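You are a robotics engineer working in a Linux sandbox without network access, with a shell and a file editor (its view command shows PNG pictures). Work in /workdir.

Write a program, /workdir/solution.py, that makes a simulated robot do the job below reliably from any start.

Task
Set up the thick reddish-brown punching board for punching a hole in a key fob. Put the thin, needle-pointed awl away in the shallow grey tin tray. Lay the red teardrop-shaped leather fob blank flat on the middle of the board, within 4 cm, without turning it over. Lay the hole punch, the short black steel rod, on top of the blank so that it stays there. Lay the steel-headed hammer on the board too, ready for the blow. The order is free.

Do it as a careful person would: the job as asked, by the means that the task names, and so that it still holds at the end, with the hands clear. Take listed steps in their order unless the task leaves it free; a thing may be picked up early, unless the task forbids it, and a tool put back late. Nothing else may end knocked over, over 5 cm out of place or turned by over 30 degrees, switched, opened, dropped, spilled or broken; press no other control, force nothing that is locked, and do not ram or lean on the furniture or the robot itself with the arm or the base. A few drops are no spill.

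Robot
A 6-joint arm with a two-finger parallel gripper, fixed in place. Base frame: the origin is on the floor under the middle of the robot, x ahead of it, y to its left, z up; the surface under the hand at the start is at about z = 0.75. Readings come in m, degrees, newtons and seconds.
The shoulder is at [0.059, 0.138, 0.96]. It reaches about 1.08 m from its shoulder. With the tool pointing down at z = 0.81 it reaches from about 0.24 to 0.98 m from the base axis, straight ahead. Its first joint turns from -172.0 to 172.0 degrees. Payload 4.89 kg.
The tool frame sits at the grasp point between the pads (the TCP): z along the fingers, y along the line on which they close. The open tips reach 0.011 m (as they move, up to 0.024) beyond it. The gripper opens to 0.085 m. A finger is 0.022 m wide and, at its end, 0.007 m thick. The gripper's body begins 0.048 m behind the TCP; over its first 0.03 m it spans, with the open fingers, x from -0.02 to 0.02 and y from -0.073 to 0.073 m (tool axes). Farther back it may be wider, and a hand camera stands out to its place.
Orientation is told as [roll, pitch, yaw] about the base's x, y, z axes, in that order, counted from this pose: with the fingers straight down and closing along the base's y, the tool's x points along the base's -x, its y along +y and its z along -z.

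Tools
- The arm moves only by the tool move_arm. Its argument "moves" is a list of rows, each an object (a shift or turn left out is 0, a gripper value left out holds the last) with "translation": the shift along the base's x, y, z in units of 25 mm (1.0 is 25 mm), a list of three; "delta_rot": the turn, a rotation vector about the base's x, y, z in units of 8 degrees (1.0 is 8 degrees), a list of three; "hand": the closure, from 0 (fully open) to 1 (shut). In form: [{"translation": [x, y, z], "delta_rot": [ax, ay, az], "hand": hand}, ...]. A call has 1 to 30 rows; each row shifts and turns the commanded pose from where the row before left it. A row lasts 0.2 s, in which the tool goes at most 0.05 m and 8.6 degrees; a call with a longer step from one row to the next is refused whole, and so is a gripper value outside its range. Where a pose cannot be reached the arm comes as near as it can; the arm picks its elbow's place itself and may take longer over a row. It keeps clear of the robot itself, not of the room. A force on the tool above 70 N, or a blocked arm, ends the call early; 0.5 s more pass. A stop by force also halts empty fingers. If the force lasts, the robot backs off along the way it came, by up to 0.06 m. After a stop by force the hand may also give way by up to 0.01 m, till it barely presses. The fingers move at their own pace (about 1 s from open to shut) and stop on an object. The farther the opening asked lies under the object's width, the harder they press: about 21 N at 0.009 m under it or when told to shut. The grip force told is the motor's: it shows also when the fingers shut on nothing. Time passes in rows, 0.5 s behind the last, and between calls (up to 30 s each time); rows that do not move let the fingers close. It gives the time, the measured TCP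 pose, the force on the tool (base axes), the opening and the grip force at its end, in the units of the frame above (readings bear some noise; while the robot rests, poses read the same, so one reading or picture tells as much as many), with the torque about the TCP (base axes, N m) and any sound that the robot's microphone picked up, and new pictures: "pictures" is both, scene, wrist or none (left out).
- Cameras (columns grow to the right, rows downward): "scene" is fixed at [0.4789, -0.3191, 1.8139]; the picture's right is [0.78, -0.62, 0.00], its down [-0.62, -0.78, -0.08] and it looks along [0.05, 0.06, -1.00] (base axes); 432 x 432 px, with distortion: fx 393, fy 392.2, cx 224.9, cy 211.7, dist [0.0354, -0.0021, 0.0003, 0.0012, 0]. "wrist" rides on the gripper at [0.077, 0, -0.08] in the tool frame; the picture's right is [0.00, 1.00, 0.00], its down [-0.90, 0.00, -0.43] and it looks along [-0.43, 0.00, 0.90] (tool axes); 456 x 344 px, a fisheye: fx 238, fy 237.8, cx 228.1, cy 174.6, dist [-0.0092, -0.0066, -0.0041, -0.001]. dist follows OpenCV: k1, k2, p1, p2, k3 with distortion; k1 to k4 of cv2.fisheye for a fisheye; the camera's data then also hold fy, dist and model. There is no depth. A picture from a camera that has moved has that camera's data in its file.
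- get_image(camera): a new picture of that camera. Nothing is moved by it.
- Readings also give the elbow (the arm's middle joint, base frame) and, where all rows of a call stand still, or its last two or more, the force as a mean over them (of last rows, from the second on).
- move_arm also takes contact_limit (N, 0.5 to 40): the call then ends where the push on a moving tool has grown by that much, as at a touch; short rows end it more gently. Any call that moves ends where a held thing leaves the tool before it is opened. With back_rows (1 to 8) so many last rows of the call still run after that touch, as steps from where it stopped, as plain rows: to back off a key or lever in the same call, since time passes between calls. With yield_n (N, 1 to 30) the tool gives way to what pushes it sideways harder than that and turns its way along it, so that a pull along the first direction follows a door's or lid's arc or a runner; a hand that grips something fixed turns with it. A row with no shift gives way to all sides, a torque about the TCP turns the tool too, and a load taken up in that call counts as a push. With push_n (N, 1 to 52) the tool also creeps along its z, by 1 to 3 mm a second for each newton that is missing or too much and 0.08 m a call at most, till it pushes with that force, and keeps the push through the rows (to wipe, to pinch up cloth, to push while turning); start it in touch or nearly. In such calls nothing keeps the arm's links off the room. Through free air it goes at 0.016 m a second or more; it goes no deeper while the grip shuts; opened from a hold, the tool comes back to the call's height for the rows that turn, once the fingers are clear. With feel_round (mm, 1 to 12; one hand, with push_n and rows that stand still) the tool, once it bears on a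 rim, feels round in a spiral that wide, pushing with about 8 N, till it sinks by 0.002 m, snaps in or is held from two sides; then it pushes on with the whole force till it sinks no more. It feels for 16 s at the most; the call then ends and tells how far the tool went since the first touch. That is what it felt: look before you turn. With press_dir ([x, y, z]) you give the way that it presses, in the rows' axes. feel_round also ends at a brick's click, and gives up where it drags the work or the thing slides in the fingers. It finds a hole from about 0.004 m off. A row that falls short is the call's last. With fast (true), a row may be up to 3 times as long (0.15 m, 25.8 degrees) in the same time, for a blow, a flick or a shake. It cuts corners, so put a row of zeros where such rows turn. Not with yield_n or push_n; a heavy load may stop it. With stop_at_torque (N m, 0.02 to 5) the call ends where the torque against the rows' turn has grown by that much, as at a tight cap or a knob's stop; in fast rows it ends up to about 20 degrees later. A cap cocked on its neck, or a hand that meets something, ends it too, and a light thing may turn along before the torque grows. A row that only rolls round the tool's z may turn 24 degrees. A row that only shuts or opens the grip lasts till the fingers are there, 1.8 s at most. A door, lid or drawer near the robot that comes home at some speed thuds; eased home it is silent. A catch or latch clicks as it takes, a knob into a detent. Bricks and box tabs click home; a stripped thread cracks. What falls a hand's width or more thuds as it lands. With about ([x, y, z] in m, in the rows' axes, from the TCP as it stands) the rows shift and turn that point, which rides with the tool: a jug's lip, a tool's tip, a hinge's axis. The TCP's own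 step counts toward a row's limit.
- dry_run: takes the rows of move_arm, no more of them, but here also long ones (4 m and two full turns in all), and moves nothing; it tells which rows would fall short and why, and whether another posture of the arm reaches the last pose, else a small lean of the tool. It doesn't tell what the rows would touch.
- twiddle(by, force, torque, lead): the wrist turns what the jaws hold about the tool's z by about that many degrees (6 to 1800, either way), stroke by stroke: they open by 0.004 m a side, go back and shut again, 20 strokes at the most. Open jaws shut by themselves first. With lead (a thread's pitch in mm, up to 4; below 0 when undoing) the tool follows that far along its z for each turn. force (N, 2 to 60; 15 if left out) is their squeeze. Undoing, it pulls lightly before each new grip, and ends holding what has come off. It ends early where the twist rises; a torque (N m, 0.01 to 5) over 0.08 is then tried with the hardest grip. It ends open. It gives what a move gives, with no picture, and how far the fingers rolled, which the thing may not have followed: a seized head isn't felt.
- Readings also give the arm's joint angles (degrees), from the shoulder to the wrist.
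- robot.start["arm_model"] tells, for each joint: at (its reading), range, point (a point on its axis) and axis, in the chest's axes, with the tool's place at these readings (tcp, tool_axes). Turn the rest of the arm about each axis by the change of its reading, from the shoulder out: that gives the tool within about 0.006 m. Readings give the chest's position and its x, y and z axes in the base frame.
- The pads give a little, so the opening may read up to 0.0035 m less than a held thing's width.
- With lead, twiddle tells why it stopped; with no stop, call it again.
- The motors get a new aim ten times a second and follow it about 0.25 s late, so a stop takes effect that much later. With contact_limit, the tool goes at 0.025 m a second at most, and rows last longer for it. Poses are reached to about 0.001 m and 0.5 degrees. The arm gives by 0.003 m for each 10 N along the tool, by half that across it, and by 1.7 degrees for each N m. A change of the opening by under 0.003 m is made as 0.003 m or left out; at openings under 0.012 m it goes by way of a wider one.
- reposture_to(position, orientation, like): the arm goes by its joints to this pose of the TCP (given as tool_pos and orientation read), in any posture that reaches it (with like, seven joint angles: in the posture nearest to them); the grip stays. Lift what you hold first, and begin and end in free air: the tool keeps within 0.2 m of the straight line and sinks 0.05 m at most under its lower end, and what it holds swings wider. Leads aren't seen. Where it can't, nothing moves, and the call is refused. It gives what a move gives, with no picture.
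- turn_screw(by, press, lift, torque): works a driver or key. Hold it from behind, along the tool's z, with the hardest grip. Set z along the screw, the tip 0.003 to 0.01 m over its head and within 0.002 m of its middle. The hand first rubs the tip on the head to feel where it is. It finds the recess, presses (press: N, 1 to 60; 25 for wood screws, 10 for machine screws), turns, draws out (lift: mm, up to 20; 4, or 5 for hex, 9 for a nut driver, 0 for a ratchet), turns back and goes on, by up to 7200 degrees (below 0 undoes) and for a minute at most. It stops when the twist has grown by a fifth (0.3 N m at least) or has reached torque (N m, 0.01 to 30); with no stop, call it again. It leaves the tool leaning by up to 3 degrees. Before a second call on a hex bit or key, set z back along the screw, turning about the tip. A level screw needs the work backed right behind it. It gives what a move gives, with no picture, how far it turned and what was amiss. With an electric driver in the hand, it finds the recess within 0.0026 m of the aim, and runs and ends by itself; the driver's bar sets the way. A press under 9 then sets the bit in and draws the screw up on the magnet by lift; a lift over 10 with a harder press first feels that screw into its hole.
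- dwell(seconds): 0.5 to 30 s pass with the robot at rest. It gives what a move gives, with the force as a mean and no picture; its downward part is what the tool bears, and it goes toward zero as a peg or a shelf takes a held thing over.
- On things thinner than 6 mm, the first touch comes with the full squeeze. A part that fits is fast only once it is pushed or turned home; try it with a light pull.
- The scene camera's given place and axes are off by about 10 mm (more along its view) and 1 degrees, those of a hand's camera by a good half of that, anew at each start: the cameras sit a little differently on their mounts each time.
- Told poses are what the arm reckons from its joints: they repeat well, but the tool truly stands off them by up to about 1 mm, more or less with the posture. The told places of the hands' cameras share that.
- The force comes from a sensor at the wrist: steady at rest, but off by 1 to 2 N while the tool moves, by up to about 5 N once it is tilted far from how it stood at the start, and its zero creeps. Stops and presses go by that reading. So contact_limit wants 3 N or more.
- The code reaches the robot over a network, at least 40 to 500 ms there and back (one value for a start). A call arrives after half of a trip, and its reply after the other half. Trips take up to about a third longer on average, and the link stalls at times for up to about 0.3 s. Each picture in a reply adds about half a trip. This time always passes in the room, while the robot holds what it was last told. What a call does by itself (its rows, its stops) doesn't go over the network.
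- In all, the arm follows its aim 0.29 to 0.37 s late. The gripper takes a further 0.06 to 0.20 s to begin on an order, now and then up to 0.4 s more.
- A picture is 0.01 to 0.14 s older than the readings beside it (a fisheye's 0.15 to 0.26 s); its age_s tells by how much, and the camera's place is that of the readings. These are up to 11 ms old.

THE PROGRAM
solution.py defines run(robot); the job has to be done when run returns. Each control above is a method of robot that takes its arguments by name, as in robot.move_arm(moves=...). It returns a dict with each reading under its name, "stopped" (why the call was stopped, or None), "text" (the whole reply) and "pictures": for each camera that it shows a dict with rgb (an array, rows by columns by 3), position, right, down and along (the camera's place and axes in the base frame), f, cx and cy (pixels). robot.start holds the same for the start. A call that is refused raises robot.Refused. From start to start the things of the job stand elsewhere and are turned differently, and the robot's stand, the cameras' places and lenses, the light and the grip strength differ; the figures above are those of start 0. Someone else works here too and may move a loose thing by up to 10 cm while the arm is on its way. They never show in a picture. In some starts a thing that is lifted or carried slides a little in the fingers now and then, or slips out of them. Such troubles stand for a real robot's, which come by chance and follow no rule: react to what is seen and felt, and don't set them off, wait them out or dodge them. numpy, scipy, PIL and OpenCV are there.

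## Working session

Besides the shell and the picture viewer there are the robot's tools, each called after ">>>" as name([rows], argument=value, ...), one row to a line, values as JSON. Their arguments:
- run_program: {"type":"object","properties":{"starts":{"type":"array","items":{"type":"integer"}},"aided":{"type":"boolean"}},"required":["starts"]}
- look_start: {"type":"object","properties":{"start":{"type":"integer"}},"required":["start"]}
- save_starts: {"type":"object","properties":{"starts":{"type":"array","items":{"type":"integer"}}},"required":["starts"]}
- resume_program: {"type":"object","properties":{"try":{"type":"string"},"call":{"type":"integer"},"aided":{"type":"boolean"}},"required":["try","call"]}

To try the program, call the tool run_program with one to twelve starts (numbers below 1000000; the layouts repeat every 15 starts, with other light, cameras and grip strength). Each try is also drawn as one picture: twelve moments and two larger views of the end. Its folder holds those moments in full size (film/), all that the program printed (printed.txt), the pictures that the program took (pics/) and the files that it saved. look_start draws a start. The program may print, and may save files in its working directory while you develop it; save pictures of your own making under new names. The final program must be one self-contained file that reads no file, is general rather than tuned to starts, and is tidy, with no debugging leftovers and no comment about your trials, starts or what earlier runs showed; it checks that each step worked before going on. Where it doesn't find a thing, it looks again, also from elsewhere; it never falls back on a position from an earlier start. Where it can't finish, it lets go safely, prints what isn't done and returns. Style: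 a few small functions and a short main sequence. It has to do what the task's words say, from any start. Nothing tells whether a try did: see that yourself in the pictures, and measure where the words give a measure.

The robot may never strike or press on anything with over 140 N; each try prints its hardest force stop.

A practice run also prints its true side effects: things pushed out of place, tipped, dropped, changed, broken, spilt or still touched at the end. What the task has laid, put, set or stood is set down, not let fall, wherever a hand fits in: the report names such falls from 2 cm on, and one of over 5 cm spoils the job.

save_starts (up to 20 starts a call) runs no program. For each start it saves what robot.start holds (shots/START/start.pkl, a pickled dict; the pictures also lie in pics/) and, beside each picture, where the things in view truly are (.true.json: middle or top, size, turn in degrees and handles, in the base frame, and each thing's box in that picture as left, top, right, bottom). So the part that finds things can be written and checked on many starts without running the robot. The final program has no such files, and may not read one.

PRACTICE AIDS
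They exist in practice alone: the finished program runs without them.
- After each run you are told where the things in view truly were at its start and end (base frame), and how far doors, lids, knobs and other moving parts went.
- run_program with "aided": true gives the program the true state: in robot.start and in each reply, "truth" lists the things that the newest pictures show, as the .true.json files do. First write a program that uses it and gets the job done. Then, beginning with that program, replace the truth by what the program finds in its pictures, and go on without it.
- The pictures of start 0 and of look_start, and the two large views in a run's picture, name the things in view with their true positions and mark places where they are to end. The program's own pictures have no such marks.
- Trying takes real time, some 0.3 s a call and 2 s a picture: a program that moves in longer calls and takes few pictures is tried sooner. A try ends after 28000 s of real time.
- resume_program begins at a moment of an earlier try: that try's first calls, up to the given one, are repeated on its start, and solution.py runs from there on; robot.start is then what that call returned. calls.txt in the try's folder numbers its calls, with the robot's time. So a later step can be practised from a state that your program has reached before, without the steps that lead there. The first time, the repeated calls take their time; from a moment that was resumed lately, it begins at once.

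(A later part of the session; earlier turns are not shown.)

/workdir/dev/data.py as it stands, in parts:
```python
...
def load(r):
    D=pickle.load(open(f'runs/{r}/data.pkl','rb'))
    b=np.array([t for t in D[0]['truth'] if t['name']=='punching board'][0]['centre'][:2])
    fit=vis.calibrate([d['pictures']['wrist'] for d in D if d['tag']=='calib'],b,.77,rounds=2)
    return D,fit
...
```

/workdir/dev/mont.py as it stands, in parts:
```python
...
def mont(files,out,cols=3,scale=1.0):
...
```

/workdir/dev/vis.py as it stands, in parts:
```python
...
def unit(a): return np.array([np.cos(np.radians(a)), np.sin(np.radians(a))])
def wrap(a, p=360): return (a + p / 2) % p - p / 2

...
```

View /workdir/dev/v.png

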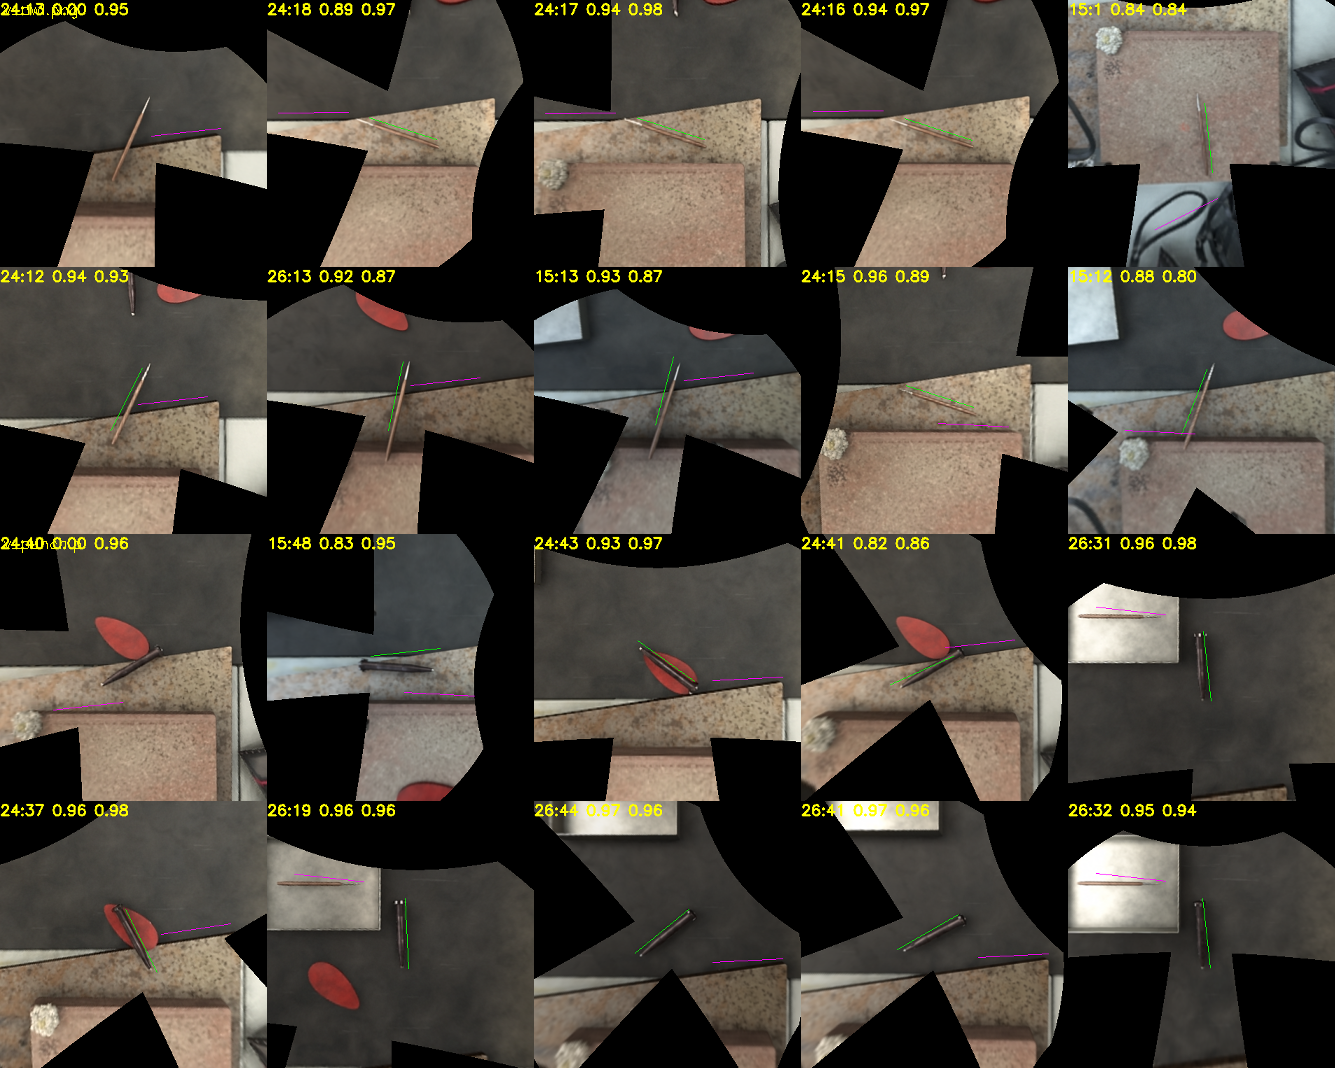

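```bash
cd /workdir && ls -la . dev runs && cat dev/vis.py
```

```text
.:
total 36
drwxr-xr-x  7 agent agent 4096 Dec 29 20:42 .
drwxr-xr-x 22 root  root  4096 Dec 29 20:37 ..
drwxr-xr-x  2 agent agent 4096 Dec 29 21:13 dev
drwxr-xr-x  2 agent agent 4096 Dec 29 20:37 pics
drwxr-xr-x 16 agent agent 4096 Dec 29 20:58 runs
drwxr-xr-x 17 agent agent 4096 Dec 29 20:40 shots
-rw-r--r--  1 agent agent 6980 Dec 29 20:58 solution.py
drwxr-xr-x  3 agent agent 4096 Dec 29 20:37 start0

dev:
total 84988
drwxr-xr-x 2 agent agent     4096 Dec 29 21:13 .
drwxr-xr-x 7 agent agent     4096 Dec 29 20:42 ..
-rw-r--r-- 1 agent agent     5215 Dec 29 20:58 aided_v1.py
-rw-r--r-- 1 agent agent 74185797 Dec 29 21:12 cache.pkl
-rw-r--r-- 1 agent agent      637 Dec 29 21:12 cache.py
-rw-r--r-- 1 agent agent     6980 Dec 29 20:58 collect.py
-rw-r--r-- 1 agent agent      835 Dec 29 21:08 data.py
-rw-r--r-- 1 agent agent      998 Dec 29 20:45 geo.py
-rw-r--r-- 1 agent agent  2570832 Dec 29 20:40 m0.png
-rw-r--r-- 1 agent agent  2606065 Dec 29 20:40 m1.png
-rw-r--r-- 1 agent agent  2584760 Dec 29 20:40 m2.png
-rw-r--r-- 1 agent agent  2000684 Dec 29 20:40 m3.png
-rw-r--r-- 1 agent agent      785 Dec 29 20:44 mont.py
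-rw-r--r-- 1 agent agent     1956 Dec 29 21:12 rod.py
-rw-r--r-- 1 agent agent      585 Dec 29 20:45 t1.py
-rw-r--r-- 1 agent agent      777 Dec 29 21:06 t2.py
-rw-r--r-- 1 agent agent      584 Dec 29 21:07 t3.py
-rw-r--r-- 1 agent agent     1751 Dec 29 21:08 t4.py
-rw-r--r-- 1 agent agent     1387 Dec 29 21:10 t5.py
-rw-r--r-- 1 agent agent      484 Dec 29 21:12 t6.py
-rw-r--r-- 1 agent agent     1584 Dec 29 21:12 t7.py
-rw-r--r-- 1 agent agent     1061 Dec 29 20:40 tab.py
-rw-r--r-- 1 agent agent  1487502 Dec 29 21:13 v.png
-rw-r--r-- 1 agent agent   775759 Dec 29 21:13 v_awl.png
-rw-r--r-- 1 agent agent   711574 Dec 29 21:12 v_punch.png
-rw-r--r-- 1 agent agent     6785 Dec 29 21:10 vis.py

runs:
total 64
drwxr-xr-x 16 agent agent 4096 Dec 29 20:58 .
drwxr-xr-x  7 agent agent 4096 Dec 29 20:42 ..
drwxr-xr-x  4 agent agent 4096 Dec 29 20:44 002_start2
drwxr-xr-x  4 agent agent 4096 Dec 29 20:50 003_start2
drwxr-xr-x  4 agent agent 4096 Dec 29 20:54 004_start0
drwxr-xr-x  4 agent agent 4096 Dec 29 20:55 004_start1
drwxr-xr-x  4 agent agent 4096 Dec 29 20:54 004_start3
drwxr-xr-x  4 agent agent 4096 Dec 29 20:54 004_start4
drwxr-xr-x  4 agent agent 4096 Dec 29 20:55 004_start5
drwxr-xr-x  4 agent agent 4096 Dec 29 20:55 004_start6
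drwxr-xr-x  4 agent agent 4096 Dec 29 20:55 004_start7
drwxr-xr-x  4 agent agent 4096 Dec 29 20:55 004_start8
drwxr-xr-x  4 agent agent 4096 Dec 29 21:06 005_start15
drwxr-xr-x  4 agent agent 4096 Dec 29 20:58 005_start17
drwxr-xr-x  4 agent agent 4096 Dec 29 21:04 005_start24
drwxr-xr-x  4 agent agent 4096 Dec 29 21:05 005_start26
import cv2
import numpy as np
from scipy.optimize import least_squares
from scipy.spatial.transform import Rotation

BENCH = 0.75

def unit(a): return np.array([np.cos(np.radians(a)), np.sin(np.radians(a))])
def wrap(a, p=360): return (a + p / 2) % p - p / 2

def camera_pose(pic, fix):
    axes = np.array([pic["right"], pic["down"], pic["along"]]).T
    return pic["position"] + axes @ fix[:3], axes @ Rotation.from_rotvec(fix[3:6]).as_matrix()

def project(pic, fix, points):
    origin, axes = camera_pose(pic, fix)
    x, y, z = np.moveaxis((points - origin) @ axes, -1, 0)
    k, r = pic["dist"], np.hypot(x, y) + 1e-9
    if pic["model"] == "fisheye":
        t = np.arctan2(r, z)
        scale = t * np.polyval([k[3], k[2], k[1], k[0], 1], t * t) / r
    else:
        scale = np.polyval([k[4], k[1], k[0], 1], (r / z) ** 2) / z
    return pic["f"] * x * scale + pic["cx"], pic["fy"] * y * scale + pic["cy"]

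def top_view(pic, fix, centre, half, z, res):
    g = np.arange(-round(half / res), round(half / res) + 1) * res
    pts = np.dstack([*np.meshgrid(centre[0] + g, centre[1] + g, indexing="ij"), np.full((len(g),) * 2, z)])
    u, v = (a.astype(np.float32) for a in project(pic, fix, pts))
    return cv2.remap(pic["rgb"].astype(np.float32), u, v, cv2.INTER_CUBIC)

def calibrate(pics, centre, z, rounds=3, verbose=False):
    fit = np.r_[np.zeros(6), z]
    res, n, p = .001, 130, 16
    for search in (30, 6, 4)[:rounds]:
        maps = []
        for pic in pics:
            g = np.log(top_view(pic, fit, centre, n * res, fit[6], res).clip(0).mean(2) + 10)
            maps.append(cv2.GaussianBlur(g, (0, 0), .8) - cv2.GaussianBlur(g, (0, 0), 5))
        pairs = []
        for k in range(1, len(pics)):
            for i in range(n - 75, n + 76, 15):
                for j in range(n - 75, n + 76, 15):
                    s = cv2.matchTemplate(maps[k][i - p - search:i + p + search + 1, j - p - search:j + p + search + 1], maps[0][i - p:i + p + 1, j - p:j + p + 1], cv2.TM_CCOEFF_NORMED)
                    a, b = np.unravel_index(s.argmax(), s.shape)
                    if s[a, b] > .45 and 0 < min(a, b) and max(a, b) < 2 * search:
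                        da = .5 * (s[a - 1, b] - s[a + 1, b]) / (s[a - 1, b] - 2 * s[a, b] + s[a + 1, b])
                        db = .5 * (s[a, b - 1] - s[a, b + 1]) / (s[a, b - 1] - 2 * s[a, b] + s[a, b + 1])
                        pairs.append((k, i - n, j - n, i - n + a + da - search, j - n + b + db - search))
        pairs = np.array(pairs)
        def rays(k, ij):
            o, A = camera_pose(pics[k], fit)
            return (np.c_[centre + ij * res, np.full(len(ij), fit[6])] - o) @ A
        R = [(k, rays(0, pairs[pairs[:, 0] == k, 1:3]), rays(k, pairs[pairs[:, 0] == k, 3:5])) for k in range(1, len(pics))]
        def hit(k, r, x):
            o, A = camera_pose(pics[k], x); d = r @ A.T
            return (o + d * ((x[6] - o[2]) / d[:, 2:]))[:, :2]
        def resid(x):
            return np.concatenate([(hit(0, a, x) - hit(k, b, x)).ravel() for k, a, b in R] + [x[:3] * .05, x[3:6] * .02])
        fit = least_squares(resid, fit, loss="soft_l1", f_scale=.002, x_scale=.01).x
        fit = least_squares(resid, fit, loss="cauchy", f_scale=.0007, x_scale=.01).x
        if verbose: print([len(r[1]) for r in R], np.round(fit[:3] * 1000, 1), np.round(np.degrees(fit[3:6]), 2), round(fit[6], 4), 'med', np.round(np.median(abs(resid(fit))) * 1000, 2))
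    return fit


def mirrored(profile):
    return profile + [(a, -b) for a, b in profile[::-1] if b]

OUT = {
 'awl': mirrored([(-59, 0), (-45, 1.5), (-31, 2), (-28, 3), (20, 3), (60, 2.2)]),
 'blank': mirrored([(-45, 0), (-44, 5.5), (-40, 12), (-32, 18), (-22, 21.5), (-12, 22.3), (0, 21.5), (15, 18.4), (30, 12.7), (41, 6), (45, 0)]),
 'punch': mirrored([(-48, 8.5), (-43, 8.5), (-43, 6), (15, 5.5), (47, 2.3)]),
 'hammer': [(-129, 8), (-120, 13.5), (-104, 13), (-104, 9.5), (97, 10), (80, 45), (87, 62), (115, 22), (125, 0), (122, -66), (132, -82), (96, -76), (104, -58), (102, -10), (-104, -9.5), (-104, -13), (-120, -13.5), (-129, -8)],
 'tray': mirrored([(-86, 66), (86, 66)]),
 'board': [(-132, 102), (123, 112), (133, -113), (-133, -112)],
}
RES = dict(awl=.001, blank=.0015, punch=.001, hammer=.002, tray=.002, board=.003)
HEIGHT = dict(awl=.0025, blank=.0035, punch=.006, hammer=.015, tray=.014, board=0)

def samples(name):
    pts = np.array(OUT[name], float) / 1000
    P, N = [], []
    for p, q in zip(pts, np.roll(pts, -1, 0)):
        n = max(1, round(np.linalg.norm(q - p) / RES[name] / 1.5))
        P += [p + (q - p) * (i + .5) / n for i in range(n)]
        N += [np.arctan2(*(q - p)[::-1]) + np.pi / 2] * n
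    return np.array(P), np.array(N)

def view(pic, fix, centre, half, z, res, gap):
    g = np.arange(-round(half / res), round(half / res) + 1) * res
    pts = np.dstack([*np.meshgrid(centre[0] + g, centre[1] + g, indexing="ij"), np.full((len(g),) * 2, z)])
    u, v = (a.astype(np.float32) for a in project(pic, fix, pts))
    H, W = pic['rgb'].shape[:2]
    seen = (u > 2) & (v > 2) & (u < W - 3) & (v < H - 3)
    if pic['model'] == 'fisheye':
        seen &= (np.hypot(u - pic['cx'], v - pic['cy']) < 232) & ((v < 212) | (abs(u - pic['cx']) < 1400 * gap - 65))
    rgb = pic['rgb'].astype(np.float32)
    s = res * pic['f'] / (pic['position'][2] - z) * .45
    if s > .5: rgb = cv2.GaussianBlur(rgb, (0, 0), s)
    return cv2.remap(rgb, u, v, cv2.INTER_CUBIC).clip(0, 255), seen

def field(img, seen, eps=.02, cw=2.5, sig=.8):
    L = np.log(img + 20)
    L = np.dstack([L.mean(2), cw * (L[..., 0] - L[..., 1]), cw * .5 * (L[..., 1] - L[..., 2])])
    L = cv2.GaussianBlur(L, (0, 0), sig)
    gx, gy = np.gradient(L, axis=(0, 1))
    z = ((gx + 1j * gy) ** 2).sum(2) / ((gx * gx + gy * gy).sum(2) + eps ** 2) * seen
    return np.dstack([z.real, z.imag]).astype(np.float32)

def match(name, F, seen, top=3):
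    P, N = samples(name); res = RES[name]
    r = int(np.linalg.norm(P, axis=1).max() / res) + 2
    F = cv2.GaussianBlur(F, (0, 0), .7)
    Fp = cv2.copyMakeBorder(F, r, r, r, r, 0)
    best = np.full(F.shape[:2], -9, np.float32); ang = best.copy()
    for h in np.arange(0, 360, 3):
        q = np.rint((P[:, :1] * unit(h) + P[:, 1:] * unit(h + 90)) / res).astype(int) + r
        K = np.zeros((2 * r + 1, 2 * r + 1, 2), np.float32)
        a = 2 * (N + np.radians(h))
        np.add.at(K, (q[:, 0], q[:, 1]), np.c_[np.cos(a), np.sin(a)] / len(P))
        s = cv2.matchTemplate(Fp, K, cv2.TM_CCORR)
        ang[s > best] = h; best = np.maximum(best, s)
    out = []
    for _ in range(top):
        i, j = np.unravel_index(best.argmax(), best.shape)
        out.append((best[i, j], (np.array([i, j]) - len(F) // 2) * res, ang[i, j]))
        cv2.circle(best, (int(j), int(i)), int(r * .7), -9, -1)
    return out
```

```bash
cd /workdir && cat dev/rod.py dev/data.py dev/cache.py dev/t7.py dev/mont.py
```

```text
import cv2, numpy as np
def logcol(img, cw=2.5):
    L = np.log(img + 20)
    return np.dstack([L.mean(2), cw * (L[..., 0] - L[..., 1]), cw * (L[..., 1] - L[..., 2])])
def rod(img, seen, length, w, top=4, gap=3, eps=.02, kstep=1., kend=.5, kn=1., cw=2.5, seg=18, kmin=.0):
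    L = logcol(img, cw); n = len(L); c = n // 2
    best = np.full((n, n), -9, np.float32); ang = best.copy()
    for h in range(0, 180, 3):
        M = cv2.getRotationMatrix2D((c, c), -h, 1)
        A = cv2.blur(cv2.warpAffine(L, M, (n, n)), (1, seg))
        ok = cv2.blur(cv2.warpAffine(seen.astype('f4'), M, (n, n)), (2 * w + 2 * gap + 3, seg)) > .98
        side = cv2.blur(A, (3, 1)); l, r = np.roll(side, w + gap, 1), np.roll(side, -w - gap, 1)
        sq = lambda x: cv2.transform(x * x, np.ones((1, 3)))
        def spread(k):
            m = cv2.blur(A, (k, 1)); return m, (cv2.blur(sq(A), (k, 1)) - sq(m)).clip(0)
        m, var = spread(2 * w + 1)
        ridge = np.sqrt(var + sq(m - (l + r) / 2)) - kstep * np.sqrt(sq(l - r)) / 2
        fl = np.sqrt(spread(9)[1]); noise = (np.roll(fl, w + gap + 4, 1) + np.roll(fl, -w - gap - 4, 1)) / 2
        q = ridge.clip(0) ** 2; q = q / (q + (kn * noise) ** 2 + eps ** 2) * ok
        e = (length - seg) // 2
        body = np.array([np.roll(q, int(k), 0) for k in np.linspace(-e, e, round(length / seg))])
        ends = np.maximum(np.roll(q, e + seg + 6, 0), np.roll(q, -e - seg - 6, 0))
        s = body.mean(0) * (1 - kmin) + kmin * body.min(0) - kend * ends
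        s = cv2.warpAffine(s, M, (n, n), flags=cv2.WARP_INVERSE_MAP | cv2.INTER_LINEAR)
        ang[s > best] = h; best = np.maximum(best, s)
    out = []
    yy, xx = np.ogrid[:n, :n]; best[np.hypot(yy - c, xx - c) > 125] = -9
    for _ in range(top):
        i, j = np.unravel_index(best.argmax(), best.shape)
        out.append((float(best[i, j]), (np.array([i, j]) - c) * .001, ang[i, j]))
        cv2.circle(best, (int(j), int(i)), 40, -9, -1)
    return out
import sys,pickle,os;sys.path.insert(0,'dev')
import numpy as np, vis
def load(r):
    D=pickle.load(open(f'runs/{r}/data.pkl','rb'))
    b=np.array([t for t in D[0]['truth'] if t['name']=='punching board'][0]['centre'][:2])
    fit=vis.calibrate([d['pictures']['wrist'] for d in D if d['tag']=='calib'],b,.77,rounds=2)
    return D,fit
NAMES={'scratch awl':'awl','key fob blank':'blank','hole punch':'punch','cobbler hammer':'hammer','tin tray':'tray','punching board':'board'}
def truth(d):
    o={}
    for t in d['truth']:
        n=NAMES.get(t['name'])
        if n is None or (n=='tray' and 'top' not in t): continue
        c=np.array(t.get('centre',t.get('top')));y=t['yaw']
        if n=='hammer': c[:2]+=.010*vis.unit(y-90); y+=180
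        if n in('awl','punch','tray'): y+=90
        o[n]=(c,y,t.get('tilt',0))
    return o
from data import *; from vis import *
C={n:[] for n in OUT}
for r in sys.argv[1:]:
    D,fit=load(r)
    for i,d in enumerate(D):
        T=truth(d)
        if 'wrist' not in d['pictures'] or d['gripper_width']<.08: continue
        for n in ('awl','punch'):
            if n not in T: continue
            c,h,_=T[n]
            if np.linalg.norm(c[:2]-d['tool_pos'][:2])>.09: continue
            z=(.776 if c[2]>.765 else .75)+HEIGHT[n]
            img,seen=view(d['pictures']['wrist'],fit,c,.19,z,RES[n],d['gripper_width'])
            C[n].append((f'{r[-2:]}:{i}',img.astype('f2'),seen,h))
pickle.dump(C,open('dev/cache.pkl','wb'))
from data import *; from vis import wrap, unit; from mont import mont; from rod import *
import time
cv2.setNumThreads(1)
C=pickle.load(open('dev/cache.pkl','rb'))
n=sys.argv[1]
SKIP={'awl':{'15:57','15:60','15:63','24:51','26:55'},'punch':{'24:22'}}[n]
for kw in sys.argv[2:]:
    rows=[];t=time.time();ims=[]
    for k,img,seen,h in C[n]:
        if k in SKIP: continue
        img=img.astype('f4')
        m=rod(img,seen,**{**(dict(length=112,w=2) if n=='awl' else dict(length=90,w=5)),**eval(f'dict({kw})')})
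        good=[x for x in m if np.linalg.norm(x[1])<.02];bad=[x for x in m if np.linalg.norm(x[1])>.045]
        rows.append((good[0][0] if good else 0,bad[0][0],k,np.linalg.norm(good[0][1]) if good else 1,wrap(good[0][2]-h,180) if good else 0))
        o=(img*seen[...,None]).astype('u1')[:,:,::-1].copy()
        for x,col in((good[:1],(0,255,0)),(bad[:1],(255,0,255))):
            for s,p,a in x:
                q=p*1000+190;cv2.line(o,tuple((q-50*unit(a)+8*unit(a+90))[::-1].astype(int).tolist()),tuple((q+50*unit(a)+8*unit(a+90))[::-1].astype(int).tolist()),col,1)
        cv2.putText(o,f'{k} {rows[-1][0]:.2f} {rows[-1][1]:.2f}',(0,20),0,.7,(0,255,255),2);ims.append(o)
    print(n,kw,len(rows),'t',round((time.time()-t)/len(rows),2),'true',np.round(np.percentile([x[0] for x in rows],[0,10,50,100]),2),'false',np.round(np.percentile([x[1] for x in rows],[50,90,100]),2),'wrong',sum(x[0]<x[1] for x in rows),'err',np.round(np.percentile([x[3] for x in rows],[50,90]),4))
    mont([ims[i] for i in np.argsort([x[0]-x[1] for x in rows])[:10]],f'dev/v_{n}.png',5,.7)
import cv2,numpy as np,sys
def mont(files,out,cols=3,scale=1.0):
    ims=[cv2.imread(f) if isinstance(f,str) else f for f in files]
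    ims=[cv2.resize(i,None,fx=scale,fy=scale,interpolation=cv2.INTER_CUBIC) for i in ims]
    ims=[cv2.cvtColor(i,cv2.COLOR_GRAY2BGR) if i.ndim==2 else i for i in ims]
    h=max(i.shape[0] for i in ims);w=max(i.shape[1] for i in ims)
    rows=-(-len(ims)//cols)
    M=np.zeros((rows*h,cols*w,3),np.uint8)
    for k,i in enumerate(ims):
        M[k//cols*h:k//cols*h+i.shape[0],k%cols*w:k%cols*w+i.shape[1]]=i
        if isinstance(files[k],str): cv2.putText(M,files[k].split('/')[-1][:9],(k%cols*w+3,k//cols*h+14),0,.5,(0,255,255),1)
    cv2.imwrite(out,M)
if __name__=='__main__':
    mont(sys.argv[4:],sys.argv[1],int(sys.argv[2]),float(sys.argv[3]))
```

```bash
cd /workdir && cat dev/aided_v1.py; echo ------; cat dev/collect.py
```

```text
import numpy as np
from scipy.spatial.transform import Rotation as Rot

def unit(a): return np.array([np.cos(np.radians(a)), np.sin(np.radians(a))])
def wrap(a, p=360): return (a + p / 2) % p - p / 2
def tip(w): return np.interp(w, [.009, .017, .025, .034, .042, .051, .059, .085], [.0239, .0239, .0236, .0228, .0217, .0204, .0186, .0104])

class Arm:
    def __init__(s, robot):
        s.r = robot; s.last = robot.start; s.hand = 0.0; s.yaw = 0; s.T = {}; s.note(robot.start)
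    def note(s, r):
        for t in r.get('truth', []):
            if t['name'] == 'tin tray' and 'top' not in t: continue
            s.T[t['name']] = t
    @property
    def pos(s): return np.array(s.last['tool_pos'])
    def attitude(s, pos, yaw):
        d = pos[:2] - [.06, 0]; rho = np.sqrt(d @ d - .136 ** 2)
        for lean in np.radians(np.arange(0, 40, .5)):
            if np.hypot(rho - .1 * np.cos(lean) - .242 * np.sin(lean), pos[2] - .96 + .242 * np.cos(lean) - .1 * np.sin(lean)) < .80: break
        az = np.arctan2(d[1], d[0]) - np.arctan2(.136, rho)
        return Rot.from_rotvec(lean * np.array([np.sin(az), -np.cos(az), 0])) * Rot.from_euler('z', yaw, degrees=True)
    def go(s, pos, yaw=None, step=0.04, still=0, **kw):
        pos = np.array(pos, float); yaw = s.yaw if yaw is None else yaw
        p0 = s.pos; q = Rot.from_euler('xyz', s.last['orientation'], degrees=True)
        n = max(1, int(np.ceil(max(np.linalg.norm(pos - p0) / step, abs(yaw - s.yaw) / 6.5))))
        rows = []
        for i in range(1, n + 1):
            q2 = s.attitude(p0 + (pos - p0) * i / n, s.yaw + (yaw - s.yaw) * i / n)
            rows.append(dict(translation=list((pos - p0) / n / .025), delta_rot=list((q2 * q.inv()).as_rotvec(degrees=True) / 8), hand=s.hand)); q = q2
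        rows += [dict(hand=s.hand)] * still
        pics = kw.pop('pictures', 'none')
        for i in range(0, len(rows), 30):
            s.last = s.r.move_arm(moves=rows[i:i + 30], pictures=pics if i + 30 >= len(rows) else 'none', **kw)
            if s.last['stopped']: break
        s.yaw = yaw + wrap(s.last['orientation'][2] - yaw) if not s.last['stopped'] else s.yaw + wrap(s.last['orientation'][2] - s.yaw)
        s.note(s.last); s.log('go', np.round(pos, 4), round(yaw))
        return s.last['stopped']
    def log(s, *a):
        L = s.last
        print(L['clock'], *a, '->', L['tool_pos'], L['orientation'], 'F', L['contact_force'], 'T', L['wrist_torque'], 'w', L['gripper_width'], L['grip_force'], (L['stopped'] or '')[:90], {k: v for k, v in L.items() if 'sound' in k or 'hear' in k})
    def grip(s, w, **kw):
        s.hand = float(np.clip(1 - w / .085, 0, 1))
        s.last = s.r.move_arm(moves=[dict(hand=s.hand)], **kw); s.note(s.last); s.log('grip', w)
    def where(s, name):
        t = s.T[name]; c = np.array(t.get('centre', t.get('top')))[:2]; y = t['yaw']
        if name == 'cobbler hammer': return c + .010 * unit(y - 90), y + 180
        return c, y + {'scratch awl': 90, 'hole punch': 90, 'tin tray': 90}.get(name, 0)

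SPEC = {'scratch awl': (0, .005, .022), 'key fob blank': (-.012, .044, .056), 'cobbler hammer': (.06, .019, .04), 'hole punch': (-.005, .012, .03)}

def look(a, name, z=.90):
    c, h = a.where(name)
    a.grip(.085) if a.last['grip_force'] < 3 else None
    a.go([*a.pos[:2], max(a.pos[2], .87)])
    a.go([*c, z], 0, still=2, pictures='wrist')

def transfer(a, name, z0, goal, heading, z1, period):
    off, width, gap = SPEC[name]
    look(a, name)
    c, h = a.where(name)
    opts = [(h + k, heading + m) for k in range(-540, 541, 180) for m in range(-540, 541, 180) if (k - m) % period == 0]
    y0, y1 = min(opts, key=lambda o: max(abs(o[0] + 30), abs(o[1] + 30)) + .1 * abs(o[0] - o[1]))
    g = c + off * unit(h)
    g1 = goal + off * unit(h + y1 - y0)
    a.hand = 1 - gap / .085
    a.go([*g, z0 + .07], y0, still=2, pictures='wrist')
    print('truth', a.T[name])
    a.go([*g, z0 + tip(gap) + .008])
    a.go([*g, z0 + tip(gap) - .006], step=.002, contact_limit=3)
    floor = a.pos[2] - tip(a.last['gripper_width']); print('floor', floor)
    zg = floor + tip(width) + .0006
    a.go([*g, zg])
    a.grip(0)
    a.go([*g, zg + .02], step=.01, still=2, pictures='wrist')
    print('truth', a.T[name])
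    a.go([*g, .85], step=.02)
    a.go([*g1, .85], y1, step=.025, still=2, pictures='wrist')
    print('truth', a.T[name])
    a.go([*g1, z1 + zg - floor + .012], step=.02)
    a.go([*g1, z1 + zg - floor - .006], step=.002, contact_limit=8 if 'hammer' in name else 3)
    a.grip(width + .012)
    a.go([*g1, .87], step=.02)
    a.grip(.085)
    a.go([*(goal), .90], 0, still=2, pictures='wrist')
    print('truth', a.T[name], 'goal', goal, heading)

def run(robot):
    a = Arm(robot)
    look(a, 'punching board')
    b, _ = a.where('punching board')
    t, th = a.where('tin tray')
    transfer(a, 'scratch awl', .776, t, th, .751, 180)
    transfer(a, 'key fob blank', .75, b + [.005, 0], 90, .776, 180)
    transfer(a, 'cobbler hammer', .75, b + [-.053, 0], 92, .776, 360)
    c, h = a.where('key fob blank')
    transfer(a, 'hole punch', .75, c + .010 * unit(h), h, .7795, 360)
    a.last = robot.dwell(seconds=3)
    a.go(a.pos, pictures='both')
    for k in SPEC: print(a.T[k])
------
import numpy as np, pickle
LOG=open('log.txt','w')
DATA=[]
from scipy.spatial.transform import Rotation as Rot

def unit(a): return np.array([np.cos(np.radians(a)), np.sin(np.radians(a))])
def wrap(a, p=360): return (a + p / 2) % p - p / 2
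def tip(w): return np.interp(w, [.009, .017, .025, .034, .042, .051, .059, .085], [.0239, .0239, .0236, .0228, .0217, .0204, .0186, .0104])

class Arm:
    def __init__(s, robot):
        s.r = robot; s.last = robot.start; s.hand = 0.0; s.yaw = 0; s.tilt = 0; s.T = {}; s.note(robot.start)
    def note(s, r):
        for t in r.get('truth', []):
            if t['name'] == 'tin tray' and 'top' not in t: continue
            s.T[t['name']] = t
    @property
    def pos(s): return np.array(s.last['tool_pos'])
    def attitude(s, pos, yaw):
        d = pos[:2] - [.06, 0]; rho = np.sqrt(d @ d - .136 ** 2)
        for lean in np.radians(np.arange(0, 40, .5)):
            if np.hypot(rho - .1 * np.cos(lean) - .242 * np.sin(lean), pos[2] - .96 + .242 * np.cos(lean) - .1 * np.sin(lean)) < .80: break
        az = np.arctan2(d[1], d[0]) - np.arctan2(.136, rho)
        return Rot.from_rotvec(lean * np.array([np.sin(az), -np.cos(az), 0])) * Rot.from_euler('z', yaw, degrees=True)
    def go(s, pos, yaw=None, step=0.04, still=0, tilt=0, tag='', **kw):
        pos = np.array(pos, float); yaw = s.yaw if yaw is None else yaw
        p0 = s.pos; q = Rot.from_euler('xyz', s.last['orientation'], degrees=True)
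        n = max(1, int(np.ceil(max(np.linalg.norm(pos - p0) / step, (abs(yaw - s.yaw) + abs(tilt - s.tilt)) / 6.5))))
        rows = []
        for i in range(1, n + 1):
            q2 = s.attitude(p0 + (pos - p0) * i / n, s.yaw + (yaw - s.yaw) * i / n) * Rot.from_euler('y', s.tilt + (tilt - s.tilt) * i / n, degrees=True)
            rows.append(dict(translation=list((pos - p0) / n / .025), delta_rot=list((q2 * q.inv()).as_rotvec(degrees=True) / 8), hand=s.hand)); q = q2
        rows += [dict(hand=s.hand)] * still
        pics = kw.pop('pictures', 'none')
        for i in range(0, len(rows), 30):
            s.last = s.r.move_arm(moves=rows[i:i + 30], pictures=pics if i + 30 >= len(rows) else 'none', **kw)
            if s.last['stopped']: break
        s.yaw = yaw + wrap(s.last['orientation'][2] - yaw) if not s.last['stopped'] else s.yaw + wrap(s.last['orientation'][2] - s.yaw)
        s.tilt = tilt
        if pics != 'none' and s.last.get('pictures'): DATA.append(dict(s.last, tag=tag))
        s.note(s.last); s.log('go', np.round(pos, 4), round(yaw))
        return s.last['stopped']
    def log(s, *a):
        L = s.last
        print(L['clock'], *a, '->', L['tool_pos'], L['orientation'], 'F', L['contact_force'], 'T', L['wrist_torque'], 'w', L['gripper_width'], L['grip_force'], (L['stopped'] or '')[:90], L.get('heard'), file=LOG)
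    def grip(s, w, **kw):
        s.hand = float(np.clip(1 - w / .085, 0, 1))
        s.last = s.r.move_arm(moves=[dict(hand=s.hand)], **kw); s.note(s.last); s.log('grip', w)
    def where(s, name):
        t = s.T[name]; c = np.array(t.get('centre', t.get('top')))[:2]; y = t['yaw']
        if name == 'cobbler hammer': return c + .010 * unit(y - 90), y + 180
        return c, y + {'scratch awl': 90, 'hole punch': 90, 'tin tray': 90}.get(name, 0)

SPEC = {'scratch awl': (0, .005, .022), 'key fob blank': (-.012, .044, .056), 'cobbler hammer': (.06, .019, .04), 'hole punch': (-.005, .012, .03)}


def support(a, c):
    b, _ = a.where('punching board')
    return .776 if abs(c[0] - b[0]) < .1135 and abs(c[1] - b[1]) < .1335 else .75

def pick(a, name, rng):
    off, width, gap = SPEC[name]
    for k in range(3):
        c, h = a.where(name)
        a.hand = 0
        a.go([*a.pos[:2], max(a.pos[2], .87)])
        a.go([*(c + rng.normal(0, .025, 2)), support(a, c) + .17], np.clip(a.yaw + rng.normal(0, 20), -140, 90), still=2, pictures='wrist', tag='look ' + name)
        c, h = a.where(name); z0 = support(a, c)
        y0 = wrap(h + 30, 180) - 30
        g = c + off * unit(h)
        a.go([*g, z0 + .08], y0, still=2, pictures='wrist', tag='hover ' + name)
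        if np.linalg.norm(a.where(name)[0] - c) > .004: continue
        a.grip(gap)
        a.go([*g, z0 + tip(gap) + .03])
        a.go([*g, .75 + tip(gap) - .006], step=.003, contact_limit=3)
        floor = a.pos[2] - tip(a.last['gripper_width'])
        a.go([*g, floor + tip(width) + .0006])
        a.grip(0)
        if a.last['gripper_width'] > .003:
            return y0, h
        a.grip(gap)

def carry(a, name, goal, heading, y0, h, drop, rng):
    off, width, gap = SPEC[name]
    y1 = y0 + heading - h
    y1 = wrap(y1 + 30) - 30
    if not -160 < y1 < 100: y1 = wrap(y1 + 30, 180) - 30
    g1 = goal + off * unit(h + y1 - y0)
    if a.go([*a.pos[:2], .82], step=.02) or a.go([*g1, .82], y1, step=.025, still=0 if drop else 2, pictures='none' if drop else 'wrist', tag='carry ' + name): return False
    if not drop: a.go([*g1, .765], step=.003, contact_limit=8 if 'hammer' in name else 3)
    a.grip(width + .012)
    a.go([*g1, .90])
    return not drop

def run(robot):
    a = Arm(robot)
    DATA.append(dict(robot.start, tag='start'))
    rng = np.random.default_rng(int(abs(robot.start['pictures']['scene']['position'][0]) * 1e4))
    b, _ = a.where('punching board')
    for d, yaw, tilt, z in [((-.01, 0), 0, 0, .93), ((0, -.02), -80, 0, .93), ((0, .02), 80, 0, .93), ((-.07, 0), 0, -20, .92), ((.03, 0), 0, 22, .90)]:
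        a.go([*(b + d), z], yaw, tilt=tilt, still=2, pictures='wrist', tag='calib')
    for p in [(.62, 0), (.6, -.35), (.52, -.65)]:
        a.go([*p, 1.02], 0, still=2, pictures='wrist', tag='survey')
    t, th = a.where('tin tray')
    for name in ['scratch awl', 'key fob blank', 'hole punch', 'cobbler hammer']:
        c, h = a.where('key fob blank')
        goal, heading = {'scratch awl': (t, th), 'key fob blank': (b + [.005, 0], 90), 'hole punch': (c + .01 * unit(h), h), 'cobbler hammer': (b + [-.053, 0], 92)}[name]
        for k in range(5):
            got = pick(a, name, rng)
            if not got: break
            drop = k < 2
            if k == 0: spot, hd = b + [rng.uniform(-.21, -.07), rng.uniform(-.04, .05)], rng.choice([0, 90, 0, 180]) + rng.normal(0, 15)
            if k == 1: spot, hd = (t + rng.normal(0, .03, 2), 90 + rng.normal(0, 25)) if name == 'cobbler hammer' else (b + [rng.uniform(-.3, -.0), rng.uniform(-.08, .06)], rng.uniform(-180, 180))
            if k == 0 and name == 'cobbler hammer': hd = 90 + rng.normal(0, 10)
            if carry(a, name, *((spot, hd) if drop else (goal, heading)), *got, drop, rng): break
            a.go([*a.pos[:2], .93], pictures='wrist', still=2, tag='after drop')
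        a.hand = 0
        a.go([*a.pos[:2], .90])
        a.go([*goal, .92], 0, still=2, pictures='wrist', tag='check ' + name)
    a.go([*b, .95], 0, still=2, pictures='wrist', tag='final')
    a.go([.5, -.1, 1.0], 0, still=2, pictures='scene', tag='final scene')
    pickle.dump(DATA, open('data.pkl', 'wb')); LOG.close()
```

View /workdir/dev/v.png

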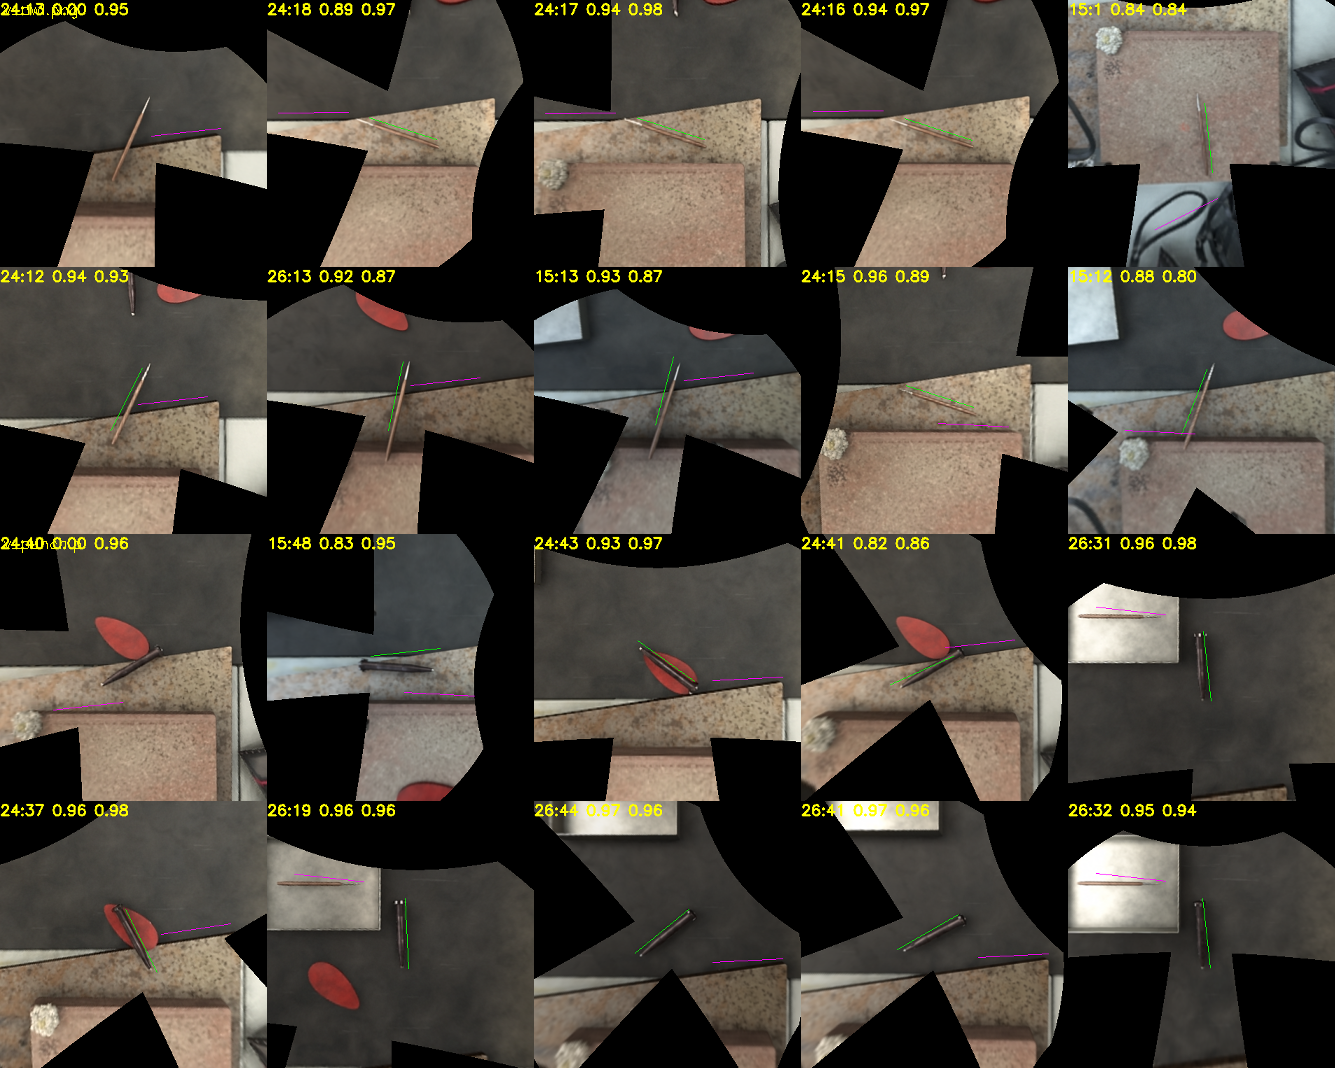

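View /workdir/start0/pics/000_scene.png

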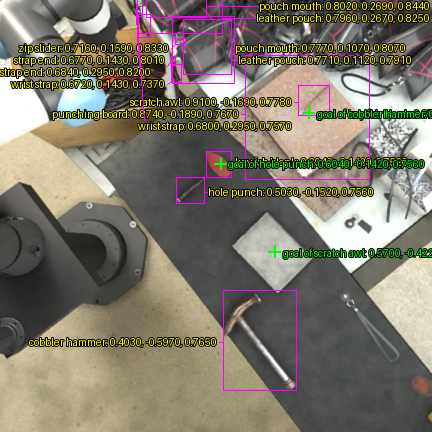

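```bash
cd /workdir && cat > dev/t8.py <<'EOF'
from data import *; from vis import wrap, unit; from mont import mont; from rod import *
C=pickle.load(open('dev/cache.pkl','rb'))
for n in ('awl','punch'):
    ims=[]
    for k,img,seen,h in C[n]:
        img=img.astype('f4')*seen[...,None]
        m=rod(img,seen,**(dict(length=112,w=2) if n=='awl' else dict(length=90,w=5)),top=6)
        good=[x for x in m if np.linalg.norm(x[1])<.02]
        a=good[0][2] if good else h
        a=h+wrap(a-h,180)
        u,v=np.meshgrid(np.arange(-75,75.1,.5),np.arange(-16,16.1,.5))
        P=190+u[...,None]*unit(a)+v[...,None]*unit(a+90)
        s=cv2.remap(img,P[...,1].astype('f4'),P[...,0].astype('f4'),cv2.INTER_CUBIC).clip(0,255).astype('u1')[:,:,::-1].copy()
        cv2.putText(s,k,(0,10),0,.35,(0,255,255),1);ims.append(s)
    print(n,len(ims))
    mont(ims[::max(1,len(ims)//40)][:48],f'dev/v_{n}.png',4,1)
EOF
python dev/t8.py
```

```text
awl 41
punch 32
```

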